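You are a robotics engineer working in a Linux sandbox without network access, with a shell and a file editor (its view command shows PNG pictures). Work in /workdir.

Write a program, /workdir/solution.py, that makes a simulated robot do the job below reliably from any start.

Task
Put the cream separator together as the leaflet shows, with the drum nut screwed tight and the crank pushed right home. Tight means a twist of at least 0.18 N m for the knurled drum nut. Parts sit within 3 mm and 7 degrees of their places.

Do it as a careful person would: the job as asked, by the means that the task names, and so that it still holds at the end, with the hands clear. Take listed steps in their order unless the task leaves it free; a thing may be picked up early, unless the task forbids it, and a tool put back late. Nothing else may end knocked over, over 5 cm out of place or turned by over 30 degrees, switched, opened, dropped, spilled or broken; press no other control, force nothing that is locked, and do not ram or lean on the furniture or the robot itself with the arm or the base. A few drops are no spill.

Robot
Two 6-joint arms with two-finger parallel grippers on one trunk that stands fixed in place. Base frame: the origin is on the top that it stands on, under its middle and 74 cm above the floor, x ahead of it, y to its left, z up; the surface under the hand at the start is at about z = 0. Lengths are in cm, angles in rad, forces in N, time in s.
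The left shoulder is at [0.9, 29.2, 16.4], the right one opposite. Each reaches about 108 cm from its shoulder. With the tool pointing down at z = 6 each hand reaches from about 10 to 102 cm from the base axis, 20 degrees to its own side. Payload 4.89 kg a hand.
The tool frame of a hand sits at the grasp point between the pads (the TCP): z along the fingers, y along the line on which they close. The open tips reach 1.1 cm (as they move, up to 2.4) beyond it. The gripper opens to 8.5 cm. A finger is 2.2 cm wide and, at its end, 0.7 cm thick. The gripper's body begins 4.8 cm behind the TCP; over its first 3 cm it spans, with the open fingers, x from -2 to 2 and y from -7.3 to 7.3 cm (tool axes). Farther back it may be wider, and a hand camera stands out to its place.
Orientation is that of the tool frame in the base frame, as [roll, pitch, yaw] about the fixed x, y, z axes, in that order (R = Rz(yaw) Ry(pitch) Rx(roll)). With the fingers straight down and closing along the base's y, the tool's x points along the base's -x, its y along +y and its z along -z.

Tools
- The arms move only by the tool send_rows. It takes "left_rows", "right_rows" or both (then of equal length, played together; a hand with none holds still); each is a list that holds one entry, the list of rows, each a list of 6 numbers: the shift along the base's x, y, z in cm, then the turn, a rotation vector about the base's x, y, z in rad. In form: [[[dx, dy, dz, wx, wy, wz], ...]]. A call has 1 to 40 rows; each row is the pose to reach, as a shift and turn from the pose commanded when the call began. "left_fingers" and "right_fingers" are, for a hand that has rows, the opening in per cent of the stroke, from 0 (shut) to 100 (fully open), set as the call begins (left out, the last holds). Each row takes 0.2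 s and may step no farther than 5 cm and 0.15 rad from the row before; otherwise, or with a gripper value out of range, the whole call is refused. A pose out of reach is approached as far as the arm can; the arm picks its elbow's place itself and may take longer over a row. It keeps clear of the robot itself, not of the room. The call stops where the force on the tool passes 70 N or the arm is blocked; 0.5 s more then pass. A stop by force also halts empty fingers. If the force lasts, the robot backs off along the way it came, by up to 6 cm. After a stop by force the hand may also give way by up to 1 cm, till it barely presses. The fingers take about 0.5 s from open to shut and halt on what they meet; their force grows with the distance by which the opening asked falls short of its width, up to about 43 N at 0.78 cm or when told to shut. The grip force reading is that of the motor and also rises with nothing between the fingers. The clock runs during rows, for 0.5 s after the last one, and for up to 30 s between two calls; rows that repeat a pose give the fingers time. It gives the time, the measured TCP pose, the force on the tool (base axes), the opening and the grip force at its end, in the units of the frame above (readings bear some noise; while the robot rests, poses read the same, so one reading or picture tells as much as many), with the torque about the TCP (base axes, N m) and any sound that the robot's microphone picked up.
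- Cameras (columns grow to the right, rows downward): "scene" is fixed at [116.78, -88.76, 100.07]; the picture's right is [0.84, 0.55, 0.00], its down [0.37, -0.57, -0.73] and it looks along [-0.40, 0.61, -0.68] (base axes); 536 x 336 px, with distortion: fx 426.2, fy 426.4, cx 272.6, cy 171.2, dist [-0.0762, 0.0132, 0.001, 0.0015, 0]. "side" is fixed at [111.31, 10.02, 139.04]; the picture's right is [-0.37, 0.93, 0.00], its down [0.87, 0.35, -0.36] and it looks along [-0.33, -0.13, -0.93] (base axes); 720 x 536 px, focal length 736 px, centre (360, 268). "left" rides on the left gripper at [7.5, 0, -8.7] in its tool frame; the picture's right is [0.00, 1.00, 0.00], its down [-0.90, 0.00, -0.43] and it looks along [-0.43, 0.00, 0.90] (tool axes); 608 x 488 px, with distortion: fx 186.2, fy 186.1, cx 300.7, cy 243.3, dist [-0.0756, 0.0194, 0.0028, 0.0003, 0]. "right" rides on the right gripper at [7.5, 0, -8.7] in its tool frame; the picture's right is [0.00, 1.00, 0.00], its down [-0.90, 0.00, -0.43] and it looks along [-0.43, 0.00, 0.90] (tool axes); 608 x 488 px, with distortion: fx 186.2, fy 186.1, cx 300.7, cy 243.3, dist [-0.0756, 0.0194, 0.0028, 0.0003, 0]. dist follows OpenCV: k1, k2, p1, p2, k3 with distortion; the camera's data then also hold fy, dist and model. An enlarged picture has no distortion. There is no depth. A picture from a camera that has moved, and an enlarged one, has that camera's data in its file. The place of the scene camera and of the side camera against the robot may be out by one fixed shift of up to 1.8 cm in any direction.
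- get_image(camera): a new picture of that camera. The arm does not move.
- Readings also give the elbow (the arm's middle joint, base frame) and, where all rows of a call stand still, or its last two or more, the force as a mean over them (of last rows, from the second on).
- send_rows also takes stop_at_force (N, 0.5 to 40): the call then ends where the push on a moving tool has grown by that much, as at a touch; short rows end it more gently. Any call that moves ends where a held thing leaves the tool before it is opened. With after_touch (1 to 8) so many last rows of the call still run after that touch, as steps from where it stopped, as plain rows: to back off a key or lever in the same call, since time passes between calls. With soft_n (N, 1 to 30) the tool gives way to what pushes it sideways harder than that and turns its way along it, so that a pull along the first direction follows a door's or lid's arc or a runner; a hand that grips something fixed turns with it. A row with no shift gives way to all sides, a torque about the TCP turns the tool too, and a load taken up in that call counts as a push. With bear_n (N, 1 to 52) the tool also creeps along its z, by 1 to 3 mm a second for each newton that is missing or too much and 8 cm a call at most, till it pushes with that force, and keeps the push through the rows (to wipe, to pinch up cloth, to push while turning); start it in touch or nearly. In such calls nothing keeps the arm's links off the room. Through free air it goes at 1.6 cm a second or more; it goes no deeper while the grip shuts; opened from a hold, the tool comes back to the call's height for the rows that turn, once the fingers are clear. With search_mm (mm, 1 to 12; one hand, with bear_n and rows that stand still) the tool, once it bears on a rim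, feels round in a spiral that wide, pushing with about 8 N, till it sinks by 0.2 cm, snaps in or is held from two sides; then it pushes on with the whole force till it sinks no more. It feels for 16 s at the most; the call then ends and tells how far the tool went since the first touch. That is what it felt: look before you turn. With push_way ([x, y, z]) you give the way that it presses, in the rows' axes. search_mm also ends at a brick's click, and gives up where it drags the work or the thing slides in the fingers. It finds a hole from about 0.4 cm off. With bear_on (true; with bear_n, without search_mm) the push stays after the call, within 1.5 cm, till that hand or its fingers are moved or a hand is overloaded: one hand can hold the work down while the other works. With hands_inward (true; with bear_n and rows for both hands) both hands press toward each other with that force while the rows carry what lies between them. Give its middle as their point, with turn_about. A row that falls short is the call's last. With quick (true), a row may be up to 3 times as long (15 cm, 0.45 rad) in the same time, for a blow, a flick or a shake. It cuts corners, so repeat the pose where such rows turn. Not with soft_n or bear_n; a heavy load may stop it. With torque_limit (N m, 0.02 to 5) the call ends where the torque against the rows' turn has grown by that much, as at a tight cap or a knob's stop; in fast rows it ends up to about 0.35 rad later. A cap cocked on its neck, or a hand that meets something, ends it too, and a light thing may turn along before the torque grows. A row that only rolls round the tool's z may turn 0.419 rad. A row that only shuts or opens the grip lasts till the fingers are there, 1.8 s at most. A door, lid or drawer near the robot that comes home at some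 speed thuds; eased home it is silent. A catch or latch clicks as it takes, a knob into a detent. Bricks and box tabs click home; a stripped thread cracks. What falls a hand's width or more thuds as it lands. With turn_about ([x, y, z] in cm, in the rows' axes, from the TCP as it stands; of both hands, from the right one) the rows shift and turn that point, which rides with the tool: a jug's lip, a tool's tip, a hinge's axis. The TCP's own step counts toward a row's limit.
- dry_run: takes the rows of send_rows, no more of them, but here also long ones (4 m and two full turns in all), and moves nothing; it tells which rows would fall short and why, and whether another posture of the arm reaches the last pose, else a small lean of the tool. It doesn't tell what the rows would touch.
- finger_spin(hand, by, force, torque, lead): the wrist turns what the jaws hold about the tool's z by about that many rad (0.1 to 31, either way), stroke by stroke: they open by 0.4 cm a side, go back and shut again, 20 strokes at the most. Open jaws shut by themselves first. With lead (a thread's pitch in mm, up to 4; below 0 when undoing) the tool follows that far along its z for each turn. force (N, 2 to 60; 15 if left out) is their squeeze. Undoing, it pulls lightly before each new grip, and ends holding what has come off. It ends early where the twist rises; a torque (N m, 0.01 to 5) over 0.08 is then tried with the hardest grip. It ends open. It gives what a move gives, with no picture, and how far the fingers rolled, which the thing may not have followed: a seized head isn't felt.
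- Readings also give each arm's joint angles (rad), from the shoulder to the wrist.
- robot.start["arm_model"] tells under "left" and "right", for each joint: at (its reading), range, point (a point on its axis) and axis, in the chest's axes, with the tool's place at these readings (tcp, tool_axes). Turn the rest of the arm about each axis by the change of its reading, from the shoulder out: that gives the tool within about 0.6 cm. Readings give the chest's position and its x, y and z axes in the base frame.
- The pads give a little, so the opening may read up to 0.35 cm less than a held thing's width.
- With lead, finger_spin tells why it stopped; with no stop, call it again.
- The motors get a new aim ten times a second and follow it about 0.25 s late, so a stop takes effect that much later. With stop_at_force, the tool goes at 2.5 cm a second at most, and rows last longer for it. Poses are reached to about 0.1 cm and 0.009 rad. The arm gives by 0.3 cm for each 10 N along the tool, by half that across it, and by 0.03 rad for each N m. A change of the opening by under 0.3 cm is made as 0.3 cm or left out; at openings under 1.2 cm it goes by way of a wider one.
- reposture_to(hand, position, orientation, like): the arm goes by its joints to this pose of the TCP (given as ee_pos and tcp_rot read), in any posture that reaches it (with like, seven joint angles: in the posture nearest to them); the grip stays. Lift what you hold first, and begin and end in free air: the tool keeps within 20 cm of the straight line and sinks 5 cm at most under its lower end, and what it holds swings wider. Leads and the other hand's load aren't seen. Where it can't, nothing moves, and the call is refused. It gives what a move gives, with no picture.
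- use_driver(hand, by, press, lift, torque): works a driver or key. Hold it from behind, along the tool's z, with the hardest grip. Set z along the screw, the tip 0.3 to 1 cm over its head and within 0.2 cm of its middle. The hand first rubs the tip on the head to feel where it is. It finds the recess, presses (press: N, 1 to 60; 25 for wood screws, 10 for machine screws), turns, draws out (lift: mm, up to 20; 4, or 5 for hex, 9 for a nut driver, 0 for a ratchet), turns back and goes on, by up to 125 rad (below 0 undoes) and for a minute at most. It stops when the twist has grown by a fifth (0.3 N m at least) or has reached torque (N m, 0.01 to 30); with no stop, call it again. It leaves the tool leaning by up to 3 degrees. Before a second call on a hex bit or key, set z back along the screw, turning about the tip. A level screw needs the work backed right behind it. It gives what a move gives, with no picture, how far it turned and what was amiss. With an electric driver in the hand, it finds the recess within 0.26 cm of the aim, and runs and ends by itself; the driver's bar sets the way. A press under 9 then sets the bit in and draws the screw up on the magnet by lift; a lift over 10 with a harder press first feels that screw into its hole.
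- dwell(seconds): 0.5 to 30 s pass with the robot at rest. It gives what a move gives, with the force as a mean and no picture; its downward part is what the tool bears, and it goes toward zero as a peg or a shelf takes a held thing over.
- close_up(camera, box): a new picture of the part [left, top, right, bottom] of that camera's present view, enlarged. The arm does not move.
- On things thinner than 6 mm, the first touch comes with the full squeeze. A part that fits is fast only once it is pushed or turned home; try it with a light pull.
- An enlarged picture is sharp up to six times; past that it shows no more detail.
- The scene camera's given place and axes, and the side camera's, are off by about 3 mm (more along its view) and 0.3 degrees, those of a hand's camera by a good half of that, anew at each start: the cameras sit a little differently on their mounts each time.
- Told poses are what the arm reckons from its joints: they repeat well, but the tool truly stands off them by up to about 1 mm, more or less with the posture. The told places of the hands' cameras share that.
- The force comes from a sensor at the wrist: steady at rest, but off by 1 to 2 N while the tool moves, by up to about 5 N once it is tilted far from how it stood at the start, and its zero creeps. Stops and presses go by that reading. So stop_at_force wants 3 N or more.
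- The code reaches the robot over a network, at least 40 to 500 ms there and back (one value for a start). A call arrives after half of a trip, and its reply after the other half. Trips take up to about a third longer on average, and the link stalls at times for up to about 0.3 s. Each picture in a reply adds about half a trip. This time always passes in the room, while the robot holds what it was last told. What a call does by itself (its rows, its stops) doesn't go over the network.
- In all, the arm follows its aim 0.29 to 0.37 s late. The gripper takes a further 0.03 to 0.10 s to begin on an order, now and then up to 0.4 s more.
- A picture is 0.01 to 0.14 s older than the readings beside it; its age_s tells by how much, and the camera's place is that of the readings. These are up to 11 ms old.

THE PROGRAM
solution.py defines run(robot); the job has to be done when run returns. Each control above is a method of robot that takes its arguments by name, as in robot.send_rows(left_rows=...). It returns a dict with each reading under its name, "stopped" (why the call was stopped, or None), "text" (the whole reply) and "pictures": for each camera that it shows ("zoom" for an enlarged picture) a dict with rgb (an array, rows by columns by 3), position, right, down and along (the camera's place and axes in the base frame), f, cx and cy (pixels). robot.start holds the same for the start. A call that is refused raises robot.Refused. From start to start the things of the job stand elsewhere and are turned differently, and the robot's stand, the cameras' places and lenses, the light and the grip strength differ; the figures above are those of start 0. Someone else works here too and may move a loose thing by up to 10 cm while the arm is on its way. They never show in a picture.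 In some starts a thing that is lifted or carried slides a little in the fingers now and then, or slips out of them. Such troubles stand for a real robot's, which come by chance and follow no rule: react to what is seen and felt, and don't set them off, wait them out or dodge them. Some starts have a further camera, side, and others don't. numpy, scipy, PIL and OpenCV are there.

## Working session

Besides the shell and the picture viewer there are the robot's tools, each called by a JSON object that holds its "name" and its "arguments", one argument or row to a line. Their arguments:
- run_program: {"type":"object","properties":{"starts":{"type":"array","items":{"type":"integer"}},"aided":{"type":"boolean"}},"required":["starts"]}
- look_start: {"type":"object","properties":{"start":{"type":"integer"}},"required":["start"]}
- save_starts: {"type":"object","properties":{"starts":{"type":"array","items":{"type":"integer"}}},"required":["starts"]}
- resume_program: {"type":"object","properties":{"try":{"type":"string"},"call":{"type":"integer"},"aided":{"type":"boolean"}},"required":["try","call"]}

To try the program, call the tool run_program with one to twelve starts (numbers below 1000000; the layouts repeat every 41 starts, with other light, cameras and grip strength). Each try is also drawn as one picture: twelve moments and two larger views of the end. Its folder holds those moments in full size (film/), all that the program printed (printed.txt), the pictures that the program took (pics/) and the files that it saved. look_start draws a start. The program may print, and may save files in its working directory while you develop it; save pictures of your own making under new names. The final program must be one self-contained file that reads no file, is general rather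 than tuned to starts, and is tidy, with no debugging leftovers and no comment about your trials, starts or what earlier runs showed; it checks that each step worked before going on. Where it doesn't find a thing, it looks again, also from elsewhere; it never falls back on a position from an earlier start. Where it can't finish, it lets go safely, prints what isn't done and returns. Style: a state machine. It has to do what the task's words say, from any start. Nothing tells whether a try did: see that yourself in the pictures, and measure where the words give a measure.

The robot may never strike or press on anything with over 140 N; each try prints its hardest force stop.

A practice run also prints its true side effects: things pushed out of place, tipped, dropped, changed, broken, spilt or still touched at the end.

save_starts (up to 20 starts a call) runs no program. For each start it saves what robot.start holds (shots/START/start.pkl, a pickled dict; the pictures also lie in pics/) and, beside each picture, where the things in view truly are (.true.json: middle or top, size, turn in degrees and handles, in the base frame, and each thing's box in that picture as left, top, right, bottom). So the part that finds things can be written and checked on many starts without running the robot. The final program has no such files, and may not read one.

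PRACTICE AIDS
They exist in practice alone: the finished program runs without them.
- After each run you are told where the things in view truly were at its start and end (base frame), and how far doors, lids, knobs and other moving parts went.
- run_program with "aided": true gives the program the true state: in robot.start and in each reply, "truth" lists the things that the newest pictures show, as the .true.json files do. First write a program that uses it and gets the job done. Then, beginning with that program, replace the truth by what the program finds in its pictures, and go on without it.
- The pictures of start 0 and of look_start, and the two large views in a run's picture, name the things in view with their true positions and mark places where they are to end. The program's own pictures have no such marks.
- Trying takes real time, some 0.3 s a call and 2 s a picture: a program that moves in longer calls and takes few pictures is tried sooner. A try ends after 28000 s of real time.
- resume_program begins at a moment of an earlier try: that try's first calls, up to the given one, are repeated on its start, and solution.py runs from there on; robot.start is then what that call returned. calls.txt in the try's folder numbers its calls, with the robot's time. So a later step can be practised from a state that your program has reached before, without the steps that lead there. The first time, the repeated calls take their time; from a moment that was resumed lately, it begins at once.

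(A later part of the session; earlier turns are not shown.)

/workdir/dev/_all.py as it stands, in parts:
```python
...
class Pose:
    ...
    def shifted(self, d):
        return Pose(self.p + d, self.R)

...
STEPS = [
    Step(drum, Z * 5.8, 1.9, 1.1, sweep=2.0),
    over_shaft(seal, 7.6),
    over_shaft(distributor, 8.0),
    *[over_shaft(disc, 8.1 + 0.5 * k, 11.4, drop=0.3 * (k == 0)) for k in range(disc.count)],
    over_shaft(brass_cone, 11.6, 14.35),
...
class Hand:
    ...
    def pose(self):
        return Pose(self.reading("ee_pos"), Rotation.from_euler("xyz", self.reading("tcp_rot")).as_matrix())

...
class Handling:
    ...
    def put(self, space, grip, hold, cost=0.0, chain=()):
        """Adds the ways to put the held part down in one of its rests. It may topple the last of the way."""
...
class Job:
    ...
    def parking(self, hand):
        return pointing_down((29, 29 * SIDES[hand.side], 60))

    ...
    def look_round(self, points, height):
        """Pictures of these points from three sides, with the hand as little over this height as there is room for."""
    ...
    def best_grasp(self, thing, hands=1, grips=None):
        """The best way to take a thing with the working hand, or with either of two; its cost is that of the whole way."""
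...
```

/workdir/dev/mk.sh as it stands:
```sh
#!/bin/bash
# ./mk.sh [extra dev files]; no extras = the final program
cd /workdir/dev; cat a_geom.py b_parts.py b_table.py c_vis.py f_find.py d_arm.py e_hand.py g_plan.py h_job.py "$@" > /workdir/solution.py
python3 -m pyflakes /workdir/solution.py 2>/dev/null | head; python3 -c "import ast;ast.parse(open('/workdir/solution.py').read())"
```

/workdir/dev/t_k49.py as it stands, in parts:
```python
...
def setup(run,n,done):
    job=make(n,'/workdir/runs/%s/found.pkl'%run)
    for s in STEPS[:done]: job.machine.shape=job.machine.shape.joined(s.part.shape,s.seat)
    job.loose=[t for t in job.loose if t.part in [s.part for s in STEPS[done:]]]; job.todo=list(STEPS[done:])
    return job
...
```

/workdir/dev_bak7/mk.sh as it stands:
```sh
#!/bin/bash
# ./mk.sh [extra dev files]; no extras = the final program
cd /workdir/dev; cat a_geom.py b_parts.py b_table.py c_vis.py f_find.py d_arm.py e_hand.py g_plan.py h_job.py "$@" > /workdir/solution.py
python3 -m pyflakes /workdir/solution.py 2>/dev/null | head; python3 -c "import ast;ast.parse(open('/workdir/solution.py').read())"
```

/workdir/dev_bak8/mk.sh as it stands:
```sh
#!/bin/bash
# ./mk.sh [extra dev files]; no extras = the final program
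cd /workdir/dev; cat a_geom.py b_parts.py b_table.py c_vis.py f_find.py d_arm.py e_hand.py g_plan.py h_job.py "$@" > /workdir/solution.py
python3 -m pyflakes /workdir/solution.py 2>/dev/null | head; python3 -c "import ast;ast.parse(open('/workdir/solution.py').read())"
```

```bash
cd /workdir/dev; cat t_c70.py t_k49.py; grep -n "" /workdir/runs/045_start70/log.txt | tail -30 | cut -c1-200
```

```text
from t_k49 import *
import json,glob
def rep(J,sp,j):
    h=J.hand; m,r=h.arm.links(j); e=sp.solid.query(m)[0]-r; k=e.argmin(); d=sp.paper.query(m)[0]-r; i=d.argmin()
    return 'room %s solid %.1f sph %d | paper %.1f sph %d r%.0f j %s'%(np.round(sp.arm_room(j),2),e[k],k,d[i],i,r[i],j.round(2))
def tools(run,h,lo,hi):
    for f in sorted(glob.glob('/workdir/runs/%s/pics/*.json'%run)):
        n=int(f.split('/')[-1].split('_')[0])
        if lo<=n<=hi:
            d=json.load(open(f)); yield n,Pose(d['position'],np.c_[d['right'],d['down'],d['along']])@h.mount.inv()
if __name__=='__main__':
    J=setup('045_start70',70,3); h=J.hand=J.hands[1]
    c=[(n,t) for n,t in tools('045_start70',h,130,200) if np.linalg.norm(t.p-[61,-1,7.7])<3]
    print([(n,t.p.round(1)) for n,t in c])
    print(h.arm.low,h.arm.high)
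    for n,t in c[:0]:
        put(h,t); sp=J.space(); print(rep(J,sp,h.joints))
        for rise in (2,4.5,8,12,20): print('  ',rise,rep(J,sp,h.arm.solve(t.shifted(Z*rise),h.joints)))
        print(plan_route(sp,J.parking(h),None) is not None)
    J=setup('045_start70',70,len(STEPS)-1); J.loose=[]; h=J.hand=J.hands[1]
    t=[t for n,t in tools('045_start70',h,600,800) if np.linalg.norm(t.p-[37.79,-15.73,7.76])<.5][0]
    for z in (3.8,10,15,20,25,29.5,33,38):
        put(h,Pose([39.88,-12.12,z],t.R)); sp=J.space(); print(z,rep(J,sp,h.joints),plan_route(sp,J.parking(h),None) is not None)
from t_plan import *
def setup(run,n,done):
    job=make(n,'/workdir/runs/%s/found.pkl'%run)
    for s in STEPS[:done]: job.machine.shape=job.machine.shape.joined(s.part.shape,s.seat)
    job.loose=[t for t in job.loose if t.part in [s.part for s in STEPS[done:]]]; job.todo=list(STEPS[done:])
    return job
if __name__=='__main__':
  for run,n in (('044_start49',49),('044_start47',47)):
    J=setup(run,n,len(STEPS)-1); J.hand=J.hands[1]
    t=J.loose[0]; plan=J.best_grasp(t); h=J.hand
    print(plan.cost,plan.tool.p,plan.joints.round(2))
    J.stand_off(plan,t,3.5); print(h.pose.p,h.joints.round(2)); sp=J.space()
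    def rep(j):
        m,r=h.arm.links(j); e=sp.solid.query(m)[0]-r; k=e.argmin(); d=sp.paper.query(m)[0]-r; i=d.argmin()
        return 'solid %.1f sphere %d/%d r%.1f %s pt %s | paper %.1f sph %d'%(e[k],k,len(m),r[k],m[k].round(1),sp.solid.data[sp.solid.query(m[k])[1]].round(1),d[i],i)
    print(rep(h.joints))
    for yaw in (1.2,-1.2,.6,-.6):
        aside=h.pose.turned(turn(Z*yaw),t.middle); j=h.arm.solve(aside,h.joints)
        if j is None: continue
        legs=plan_route(sp,aside,None,j); print(yaw,aside.p.round(2),j.round(2),rep(j),legs and len(legs))
        if legs:
            jj=h.joints
            for leg in legs:
                for P in (leg if isinstance(leg,list) else [leg]):
                    jj=h.arm.solve(P,jj); print('    ',P.p.round(1),jj.round(2),rep(jj))
1053:crank: not found
1054:    missing ['crank']
1055:INSPECT crank right t=2084 c650
1056:      onlook 1 [-0.95, -0.75, 0.2] s0.32 n463 cpu0.5
1057:      fit crank s0.07 n132 d[-0.06, 0.12, 0.01] -> [49.78, 21.82, 7.46] y96 t2.8 err [26.57, 57.21, 3.95] t90 #347
1058:      fit crank s0.09 n128 d[-0.09, 0.11, 0.02] -> [49.71, 22.31, 7.47] y94 t2.5 err [26.58, 57.68, 3.94] t90 #348
1059:      fit crank s0.07 n126 d[-0.04, -0.1, 0.04] -> [49.71, 22.59, 7.49] y95 t2.1 err [26.53, 57.99, 4.0] t90 #349
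1060:      fit machine s0.40 n531 d[0.0, 0.0, 0.0] -> [50.62, 12.93, -0.05] y95 t0.0  #350
1061:      fit machine s0.39 n462 d[0.0, 0.0, 0.0] -> [50.62, 12.93, -0.05] y95 t0.0  #351
1062:      fit crank s0.10 n129 d[-0.16, 0.07, -0.03] -> [49.66, 22.06, 7.42] y93 t6.7 err [26.64, 57.67, 4.22] t90 #352
1063:      fit crank s0.10 n129 d[0.0, 0.0, 0.0] -> [49.66, 22.06, 7.42] y93 t6.7 err [26.64, 57.67, 4.22] t90 #353
1064:      fit crank s0.12 n129 d[-0.09, -0.13, 0.18] -> [49.67, 22.46, 7.63] y94 t4.2 err [26.6, 57.81, 4.07] t90 #354
1065:      fit crank s0.12 n128 d[0.0, 0.0, 0.0] -> [49.67, 22.46, 7.63] y94 t4.2 err [26.6, 57.81, 4.07] t90 #355
1066:      fit crank s0.08 n115 d[-0.45, 0.58, -0.34] -> [49.26, 23.77, 7.11] y89 t5.2 err [26.39, 58.95, 3.35] t90 #356
1067:      fit crank s0.08 n118 d[0.0, 0.0, 0.0] -> [49.26, 23.77, 7.11] y89 t5.2 err [26.39, 58.95, 3.35] t90 #357
1068:      fit crank s0.09 n115 d[-0.27, 0.28, -0.1] -> [49.38, 24.06, 7.35] y90 t3.7 err [26.52, 59.34, 3.69] t90 #358
1069:      fit crank s0.08 n115 d[0.0, 0.0, 0.0] -> [49.38, 24.06, 7.35] y90 t3.7 err [26.52, 59.34, 3.69] t90 #359
1070:      fit crank s0.09 n117 d[-0.11, -0.01, 0.15] -> [49.49, 24.37, 7.6] y89 t2.6 err [26.63, 59.7, 4.01] t90 #360
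1071:      fit crank s0.09 n117 d[0.0, 0.0, 0.0] -> [49.49, 24.37, 7.6] y89 t2.6 err [26.63, 59.7, 4.01] t90 #361
1072:crank: it isn't in its place
1073:HUNT crank left t=2118 c652
1074:CHOOSE crank left t=2118 c652
1075:      plan left cost 0.59 lean 30 [49.48, 25.16, 8.94] j [-0.2, 0.1, 2.3, 2.3, 1.1, 1.4] cpu 0.0
1076:SEARCH crank left t=2118 c652
1077:    c653  {right_fingers: 100.0} -> [56.99, -31.95, 41.97] w8.52 F[-0.5, 0.3, 0.7] T[-0.01, -0.04, 0.04]  
1078:      locate L10 crank cpu73: [22.7, -36.35, 0.75] y124 t96.4 0.63 err [-0.1, -0.1, 0.0] t90; [23.45, -36.26, 2.03] y123 t99.0 0.52 err [0.7, -0.1, 1.5] t90; [53.59, -0.87, 11.66] y134 t111.8 0.4
1079:crank: not found
1080:    missing ['crank']
1081:FINISH crank right t=2181 c657
1082:Not in place: crank
```

```bash
cd /workdir/dev; timeout 300 python3 t_c70.py 2>&1 | cut -c1-220; grep -n "^CHOOSE crank" /workdir/runs/045_start70/log.txt | head -20
```

```text
[(158, array([61.2, -0.7,  7.8])), (161, array([59.9, -1.4,  7.8]))]
[-2.96706 -1.65806  0.03491 -1.15192 -2.96706 -3.05433] [2.96706 1.95477 2.86234 4.76475 2.96706 3.05433]
3.8 room [4.04 0.  ] solid 8.6 sph 68 | paper 4.5 sph 57 r4 j [1.03 0.77 1.38 1.73 2.21 2.2 ] True
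10 room [6.84 0.  ] solid 11.0 sph 0 | paper 7.3 sph 57 r4 j [1.03 0.69 1.33 1.61 2.21 2.2 ] True
15 room [9.03 0.  ] solid 11.0 sph 0 | paper 10.7 sph 57 r4 j [1.03 0.65 1.27 1.51 2.21 2.2 ] True
20 room [9.03 0.  ] solid 11.0 sph 0 | paper 12.3 sph 0 r6 j [1.03 0.61 1.2  1.4  2.21 2.2 ] True
25 room [6.18 0.  ] solid 11.0 sph 0 | paper 12.3 sph 0 r6 j [1.03 0.59 1.11 1.29 2.21 2.2 ] True
29.5 room [2.15 0.  ] solid 11.0 sph 0 | paper 12.3 sph 0 r6 j [1.03 0.58 1.01 1.18 2.21 2.2 ] True
33 room [-1.06  0.  ] solid 11.0 sph 0 | paper 12.3 sph 0 r6 j [1.03 0.58 0.91 1.08 2.21 2.2 ] True
38 room [-5.34  0.  ] solid 11.0 sph 0 | paper 12.3 sph 0 r6 j [1.03 0.6  0.75 0.94 2.21 2.2 ] True
940:CHOOSE crank left t=1749 c596
959:CHOOSE crank right t=1818 c610
978:CHOOSE crank right t=1859 c623
998:CHOOSE crank left t=1891 c636
1024:CHOOSE crank left t=1958 c643
1048:CHOOSE crank left t=2020 c645
1074:CHOOSE crank left t=2118 c652
```

```bash
cd /workdir/dev; sed -n '/    def recheck/,/    def aim/p' h_job.py; sed -n '1020,1056p' /workdir/runs/045_start70/log.txt | grep -v "      fit" | cut -c1-260
```

```text
    def recheck(self, sights):
        """Follows the known loose things that have been shifted a little, and forgets those that are gone."""
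        for thing in list(self.loose):
            views = [view for view in itertools.chain(*sights) if view.shows(view.project(thing.pose(thing.shape.hull))).all()]
            fit = fit_shape(thing.shape, thing.pose, views, (0.03, 0.03, 0.03, 0.01, 0.01, 0.01), beside(thing, self.known), (0.07,))
            if fit.count > 60 and fit.support < SEEN * 0.8:
                if settle(thing, views, self.known, WIDE[:4]).support < SEEN * 1.2:
                    self.loose.remove(thing)

    def gather(self, part, sights, area):
        """Looks for a part in an area, however it lies, and makes sure of it from close by. Tells whether it is there."""
        found = locate(part, sights, area, self.known)[:3] if sights else []
        for thing in found:
            if thing.support > SEEN * 0.6:
                self.loose.append(thing)
                views, spot = self.look_round(thing.points, thing.top + 5), thing.middle
                self.loose.remove(thing)
                rivals = [settle(other, views, self.known) for other in found if np.linalg.norm(other.middle - spot) < 2.5]
                best = max(rivals, key=lambda rival: rival.support)
                if best.support > SEEN:
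                    self.loose.append(best)
                    return True
        return False

    def stand_off(self, plan, thing, distance):
        """Takes the open hand to where its finger tips are this far short of the thing."""
        out = plan.grip.way_out(plan.tool)
        inside = (thing.points @ out).max() - (plan.tool(gripper(plan.grip.open).hull) @ out).min()
        return self.travel(plan.tool.shifted(out * (min(inside, 3.5) + distance)), plan.grip.open, plan.joints)

    def reach_for(self, plan, thing):
        """Brings the open fingers round a thing. Tells whether they got there."""
        hand, out = self.hand, plan.grip.way_out(plan.tool)
        if not self.stand_off(plan, thing, 1.0):
            return False
        for force in (4.0, 5.0):
            hand.creep(plan.tool, out, force=force)
            if np.linalg.norm(hand.pose.p - plan.tool.p) < 0.2:
                return True
        hand.move(hand.pose.shifted(out * 3), step=1.5)
        return False

    def poke(self, thing, grips, stroke, force):
        """Sets the shut fingers by a thing, as one of grips tells, and takes them through the shifts of a stroke.

        Gives how far they got.
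        """
        hand, space = self.hand, self.space(without=thing)
        plans = filter(None, (plan_grasp(space, thing, tool, grip) for _, tool, grip in grasps(thing, grips)))
        plan = min(plans, key=lambda plan: plan.cost, default=None)
        if plan is None or not self.reach_for(plan, thing):
            return np.zeros(3)
        hand.play([plan.tool.shifted(shift) for shift in stroke], stop_at_force=force)
        reached = hand.pose.p - plan.tool.p
        hand.move(hand.pose.shifted(0.3 * (Z - unit(stroke[-1]) * [1, 1, 0])), hand.pose.shifted(Z * 3), step=1.5)
        return reached

    def let_go(self, distance, first=0 * Z):
        """Opens the fingers and draws them off, after a first shift."""
        hand, grip = self.hand, self.plan.grip
        hand.fingers(grip.open)
        hand.held, free = None, hand.pose.shifted(first)
        hand.move([free, free.shifted(grip.way_out(free) * distance)], step=2.0)

    # ---- states

    def survey(self):
        """Finds the stand, learns both cameras' places on it, and finds all other things."""
        right, left = self.hands
        self.use(left)
        for shift in ((0, 0), (-6, -5), (5, 6)):
            self.fixtures, sights = self.fixtures or self.find_leaflet(shift), {}
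            for hand in (left, right):
                self.use(hand)
                sights[hand] = self.overlook(shift)
            middle = [TopView(views[-1]) for views in sights.values() if views]
            found = find([stand], [(middle, np.array([(30, -20), (75, 32)]))], self.fixtures, [(SEEN / 2, ())])
            self.machine = found[0] if found else None
            by_left = found and self.calibrate_camera(left)
            if by_left and self.calibrate_camera(right):
                left.bias = by_left.p - self.machine.pose.p
                break
            left.correction = right.correction = Pose()
        else:
            return State.FINISH
        for hand in self.hands:
            for view in itertools.chain(*sights[hand]):
                view.camera = view.camera @ hand.correction
        halves = {hand: [TopView(views) for views in sights[hand]] for hand in self.hands}
        for part, hand, area, rounds in ((mat, left, [(35, 15), (70, 55)], FIXTURE_ROUNDS),
                                         (tray, right, [(25, -50), (55, -10)], FIXTURE_ROUNDS),
                                         (tub, left, [(10, 40), (50, 80)], [(0.1, FIXTURE_ROUNDS[0][1])])):
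            self.fixtures += find([part], [(halves[hand], np.array(area))], self.fixtures, rounds)
        self.fixtures += [Thing(pedestal, thing.pose) for thing in self.fixtures if thing.part is tray]
        self.loose = find(self.missing(), [(halves[hand], AREAS[hand.side]) for hand in self.hands], self.known)
        for hand in self.hands:
            for part in self.missing():
                self.gather(part, sights[hand], AREAS[hand.side])
        under = np.vstack([thing.points[:, :2] for thing in self.known if thing.part is not tub])
        self.bench = np.array([under.min(axis=0) - [0, 4], under.max(axis=0) + [0, 4]])
        return State.CHOOSE

    def choose(self):
        """Picks the thing, the hand and the grasp for the present step."""
        things = [thing for thing in self.loose if thing.part is self.step.part]
        if self.brushed:
            return State.FOLLOW_LEAFLET
        if not things:
            return State.SEARCH
        on_machine = [thing for thing in things if self.machine.shape.distance(self.machine.pose, thing.points[::5]).min() < 0.6]
        things, options = on_machine or things, []
        if self.step.part is crank and self.engaged(things[0]):
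            self.loose.remove(things[0])
            return State.PUSH_HOME
        for thing in sorted(things, key=lambda thing: thing.pose.tilt + 0.01 * np.linalg.norm(thing.middle - self.machine.middle)):
            plan = self.best_grasp(thing, hands=2)
            options += [(thing, plan)] if plan else []
            if plan and plan.cost < 2:
                break
        if not options:
            self.target = things[0]
            return State.STEP_BACK if on_machine and self.step.part is milk_float and self.pours < 3 else State.DRAG
        self.target, self.plan = min(options, key=lambda option: option[1].cost)
        self.use(self.plan.hand)
        return State.APPROACH

    def approach(self):
        """Goes over the thing, looks whether and just how it lies there, and plans the grasp anew."""
        thing, plan = self.target, self.plan
        if not self.stand_off(plan, thing, 3.5):
            self.shunned.append(plan.tool)
            return self.retry("no way to it", State.CHOOSE if len(self.shunned) % 3 else State.DRAG)
        if not self.measure(thing):
            self.loose.remove(thing)
            return self.mislaid("it isn't where it was", thing.middle)
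        self.plan = self.best_grasp(thing)
        if self.on_pedestal(thing) and (self.plan is None or thing.pose.tilt < TIPPED):
            self.shunned += [plan.tool] * bool(self.tries)
            return State.TIP
        return State.GRIP if self.plan else self.retry("no way to take it")

    def tip(self):
        """Nudges the seal's rim off its pedestal and presses it down, so that the far side rises and a finger fits inside."""
        hand, ring = self.hand, self.target
        ring.pose = upright(np.r_[ring.pose.p[:2], LEVELS[2]])
        pinch = self.best_grasp(ring)
        if pinch is None:
            return self.retry("no way to take it")
        high = pinch.tool(Z * tip_reach(0.5) + X * 1.1 * np.sign(-pinch.tool.R[2, 0])) - ring.pose.p
        ring.pose = upright(ring.pose.p, heading(-high))
        out, shares = ring.pose.R[:, 0], np.arange(1, 13)[:, None] / 12
        nudged = self.poke(ring, BEHIND_RIM, 1.2 * out * shares, 4.0)
        ring.pose = ring.pose.shifted(out * max(nudged @ out - 0.3, 0))
        if not self.poke(ring, ON_RIM, 0.25 * out * shares ** 3 - 0.82 * Z * shares, 11.0).any():
            self.shunned.append(pinch.tool)
            return self.retry("no way to tip it")
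        ring.pose = ring.pose.turned(turn(np.cross(Z, out) * 0.28))
        self.plan, self.tries = pinch, self.tries + 1
        return State.APPROACH if self.tries < TRIES else State.FINISH

    def drag(self):
        """Drags a thing that the fingers can't get round toward free ground."""
        thing = self.target
        options = filter(None, [plan_drag(self.space(hand, thing), thing, self.bench, self.dragged) for hand in self.hands])
        plan, way = min(options, key=lambda option: option[0].cost + (option[0].hand is not self.hand), default=(None, None))
        if plan:
            self.use(plan.hand)
            self.dragged.append(way)
            if self.travel(plan.tool.shifted(Z * 2.5), 0.0, plan.joints):
                hand = self.hand
                hand.creep(plan.tool.shifted(-Z * 0.8), Z, force=3.0)
                hand.play([hand.pose.shifted(way * 0.4 * (i + 1)) for i in range(10)], bear_n=4, soft_n=8)
                hand.move(hand.pose.shifted(Z * 4), step=1.5)
        self.loose.remove(thing)
        return self.mislaid("there is no room to take it", thing.middle)

    def grip(self):
        """Takes the thing and lifts it clear."""
        hand, thing, plan = self.hand, self.target, self.plan
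        self.loose.remove(thing)
        reached = self.reach_for(plan, thing)
        if reached:
            for opening in np.linspace(plan.grip.open, plan.grip.ask, plan.grip.stages + 1)[1:]:
                hand.fingers(opening)
        if not reached or not self.holds():
            if reached:
                self.let_go(4)
            self.loose.append(thing)
            self.shunned.append(plan.tool)
            return self.retry("the fingers missed it", State.CHOOSE if len(self.shunned) % 3 else State.DRAG)
        hand.held, hand.hold = thing, hand.pose.inv() @ plan.tool @ plan.hold
        if thing.part is nut and self.engaged(thing):
            return State.TIGHTEN
        hand.move(hand.pose.shifted(Z * 2.5), step=1.0)
        if not self.holds():
            return self.lost(in_the_air=False)
        return State.POUR if plan.grip is TO_POUR else State.CARRY

    def carry(self):
        """Brings the part before its place, if it can go there as it is held. It stays low till it is by the machine."""
        hand, step, space = self.hand, self.step, self.space()
        plan = plan_seating(space, self.plan.grip, hand.hold, step, self.machine.pose, hand.joints)
        if plan is None:
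            return State.SET_DOWN
        self.plan = plan
        goal = plan.tool.shifted(self.way * (step.travel - self.drop + 0.5))
        foot = plan_foot(space, goal, plan.joints)
        if foot:
            self.travel(foot.tool, joints=foot.joints)
        arrived = self.holds() and self.travel(goal, joints=plan.joints)
        if not self.holds():
            return self.lost()
        return State.AIM if arrived else State.SET_DOWN

    def set_down(self):
        """Puts the part on a free spot, to take it anew. One that has slid out of its grip goes down by feel."""
        hand, thing = self.hand, self.hand.held
        plan = self.best_set_down()
        if plan is None:
            return State.FINISH
        self.travel(plan.tool.shifted(Z * (2 if self.holds() else 5)), joints=plan.joints)
        aimed, sure = plan.tool @ hand.hold, self.holds()
        if hand.opening < plan.grip.ask + 0.15:
            return self.lost()
        sure = sure and self.see_load()
        goal = aimed @ hand.hold.inv() if sure else plan.tool
        hand.creep(goal.shifted((hand.pose.p - goal.p) * [1, 1, 0] - Z * 1.2), Z, [1.2], force=3.0)
        thing.pose, self.spot = hand.load, hand.load(thing.shape.middle)
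        sure = sure and self.holds() and thing.part.at_rest(thing.pose.R)
        self.let_go(5)
        self.loose += [thing] if sure else []
        blocked, self.misses = self.misses >= 3, 0
        return self.retry("put down to be taken anew", State.HUNT if not sure else State.INSPECT if blocked else State.CHOOSE)

    def see_load(self, views=()):
        """Looks how the held thing sits in the fingers. Tells whether it shows there."""
        hand, thing, others = self.hand, self.hand.held, [(self.machine.shape, self.machine.pose)]
        views, best = [hand.look(hand.load(thing.shape.hull), 0.9), *views], Fit(hand.load)
        tool, pads = hand.pose, hand.pose(Z * (tip_reach(hand.opening) - 0.5))
        for shift, angle in [(0, 0), (0.6, 0), (0, 0.2), (0, -0.2), (1.2, 0), (0.6, 0.4), (0.6, -0.4)]:
            start = hand.load.shifted(-Z * shift).turned(turn(tool.R[:, 1] * angle), pads)
            fit = fit_shape(thing.shape, start, views, (0.3, 0.1, 0.2, 0.04, 0.1, 0.06), others, frame=tool.R)
            best = fit if fit.support > best.support + 0.03 else best
            if best.support > SEEN * 1.5:
                break
        hand.hold = tool.inv() @ best.pose
        return best.support > SEEN * 0.8

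    def aim(self):
crank: it isn't in its place
HUNT crank left t=1958 c643
CHOOSE crank left t=1958 c643
      plan left cost 0.59 lean 30 [49.48, 25.16, 8.94] j [-0.2, 0.1, 2.3, 2.3, 1.1, 1.4] cpu 0.0
SEARCH crank left t=1958 c643
crank: not found
    missing ['crank']
INSPECT crank right t=1958 c643
      onlook 1 [-0.9, -0.57, 0.36] s0.31 n451 cpu0.5
crank: it isn't in its place
HUNT crank left t=2020 c645
CHOOSE crank left t=2020 c645
      plan left cost 0.59 lean 30 [49.48, 25.16, 8.94] j [-0.2, 0.1, 2.3, 2.3, 1.1, 1.4] cpu 0.0
SEARCH crank left t=2020 c645
    c646  {right_fingers: 100.0} -> [51.01, -37.9, 41.93] w8.52 F[-0.7, 0.3, 0.5] T[0.0, -0.08, 0.03]  
      locate L9 crank cpu79: [22.67, -36.4, 0.8] y126 t90.2 0.64 err [-0.2, -0.2, -0.2] t90; [53.27, -0.6, 10.14] y-135 t62.8 0.48 err [26.3, 30.5, 10.0] t90; [23.79, -36.54, 3.22] y130 t79.4 0.45 err [0.6, -0.4, 1.6] t90
crank: not found
    missing ['crank']
INSPECT crank right t=2084 c650
      onlook 1 [-0.95, -0.75, 0.2] s0.32 n463 cpu0.5
```

```bash
cd /workdir/dev; cat > t_c70b.py <<'E'
from t_k49 import *
J=setup('045_start70',70,len(STEPS)-1); t=J.loose[0]; print(t.pose.p,t.pose.tilt,t.middle)
for xy in ((22.7,-36.35),(20,-30),(24,-44),(22,40)):
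    t.pose=t.pose.shifted(np.r_[xy,0]-t.pose.p*[1,1,0])
    for h in J.hands: put(h,J.parking(h)); h.look=lambda *a,h=h:h.pose.p.round(0)
    J.hand=J.hands[0]; J.log=[]
    print(xy,J.look_round(t.points,t.top+5),J.hand.side,J.log)
    p=J.best_grasp(t,2); print('   ',p and (p.cost,p.hand.side,p.tool.p.round(1)))
E
timeout 500 python3 t_c70b.py 2>&1 | cut -c1-220
```

```text
[ 50.31909578 -11.95156431   1.88663712] 1.574915378958127 [47.81682798 -8.65362315  1.83930905]
(22.7, -36.35) [array([ 20., -33.,   8.]), array([ 20., -33.,   8.]), array([ 20., -33.,   8.])] right []
    (np.float64(21.45032742527103), 'right', array([ 23.6, -35.1,   3.6]))
(20, -30) [array([ 17., -27.,   8.]), array([ 17., -27.,   8.]), array([ 17., -27.,   8.])] right []
    (np.float64(21.42125328044683), 'right', array([ 20.9, -28.8,   3.6]))
(24, -44) [array([ 21., -41.,   8.]), array([ 21., -41.,   8.]), array([ 21., -41.,   8.])] right []
    (np.float64(20.92736314617443), 'right', array([ 24.9, -42.8,   3.6]))
(22, 40) [array([19., 43., 12.]), array([19., 43., 17.]), array([18., 35., 23.])] right []
    (np.float64(20.871182895358146), 'left', array([17. , 45.9,  3.7]))
```

```bash
cd /workdir/dev; ./mk.sh z_dev.py; cp -r /workdir/dev /workdir/dev_bak9; cat z_dev.py | grep -n "truth" | cut -c1-180; df -h /workdir | tail -1; du -sh /workdir/runs
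```

```text
10:DEV={'job':None,'n':0,'state':'','truth':[]}
17:        T=sorted([t for t in DEV['truth'] if t['name']==NAMES.get(name,name)],key=lambda t:np.linalg.norm(m-t['centre']))
30:    if r.get('truth'): DEV['truth']=r['truth']
75:def truth_of(part,m):
76:    T=sorted([t for t in DEV['truth'] if t['name']==NAMES.get(part.name,part.name)],key=lambda t:np.linalg.norm(m-t['centre']))
81:    pickle.dump(dict(part=part.name,sights=[[raw_view(v) for v in s] for s in sights],area=area,known=raw_things(known),done=len(STEPS)-len(DEV['job'].todo),truth=DEV['truth']),
83:    print('      locate L%d %s cpu%.0f:'%(n,part.name,time.process_time()-t),'; '.join('%s %.2f %s'%(ps(x.pose),x.support,truth_of(part,x.middle)) for x in r[:3]))
/dev/vda        252G  8.4G   73G  11% /
6.4G	/workdir/runs
```

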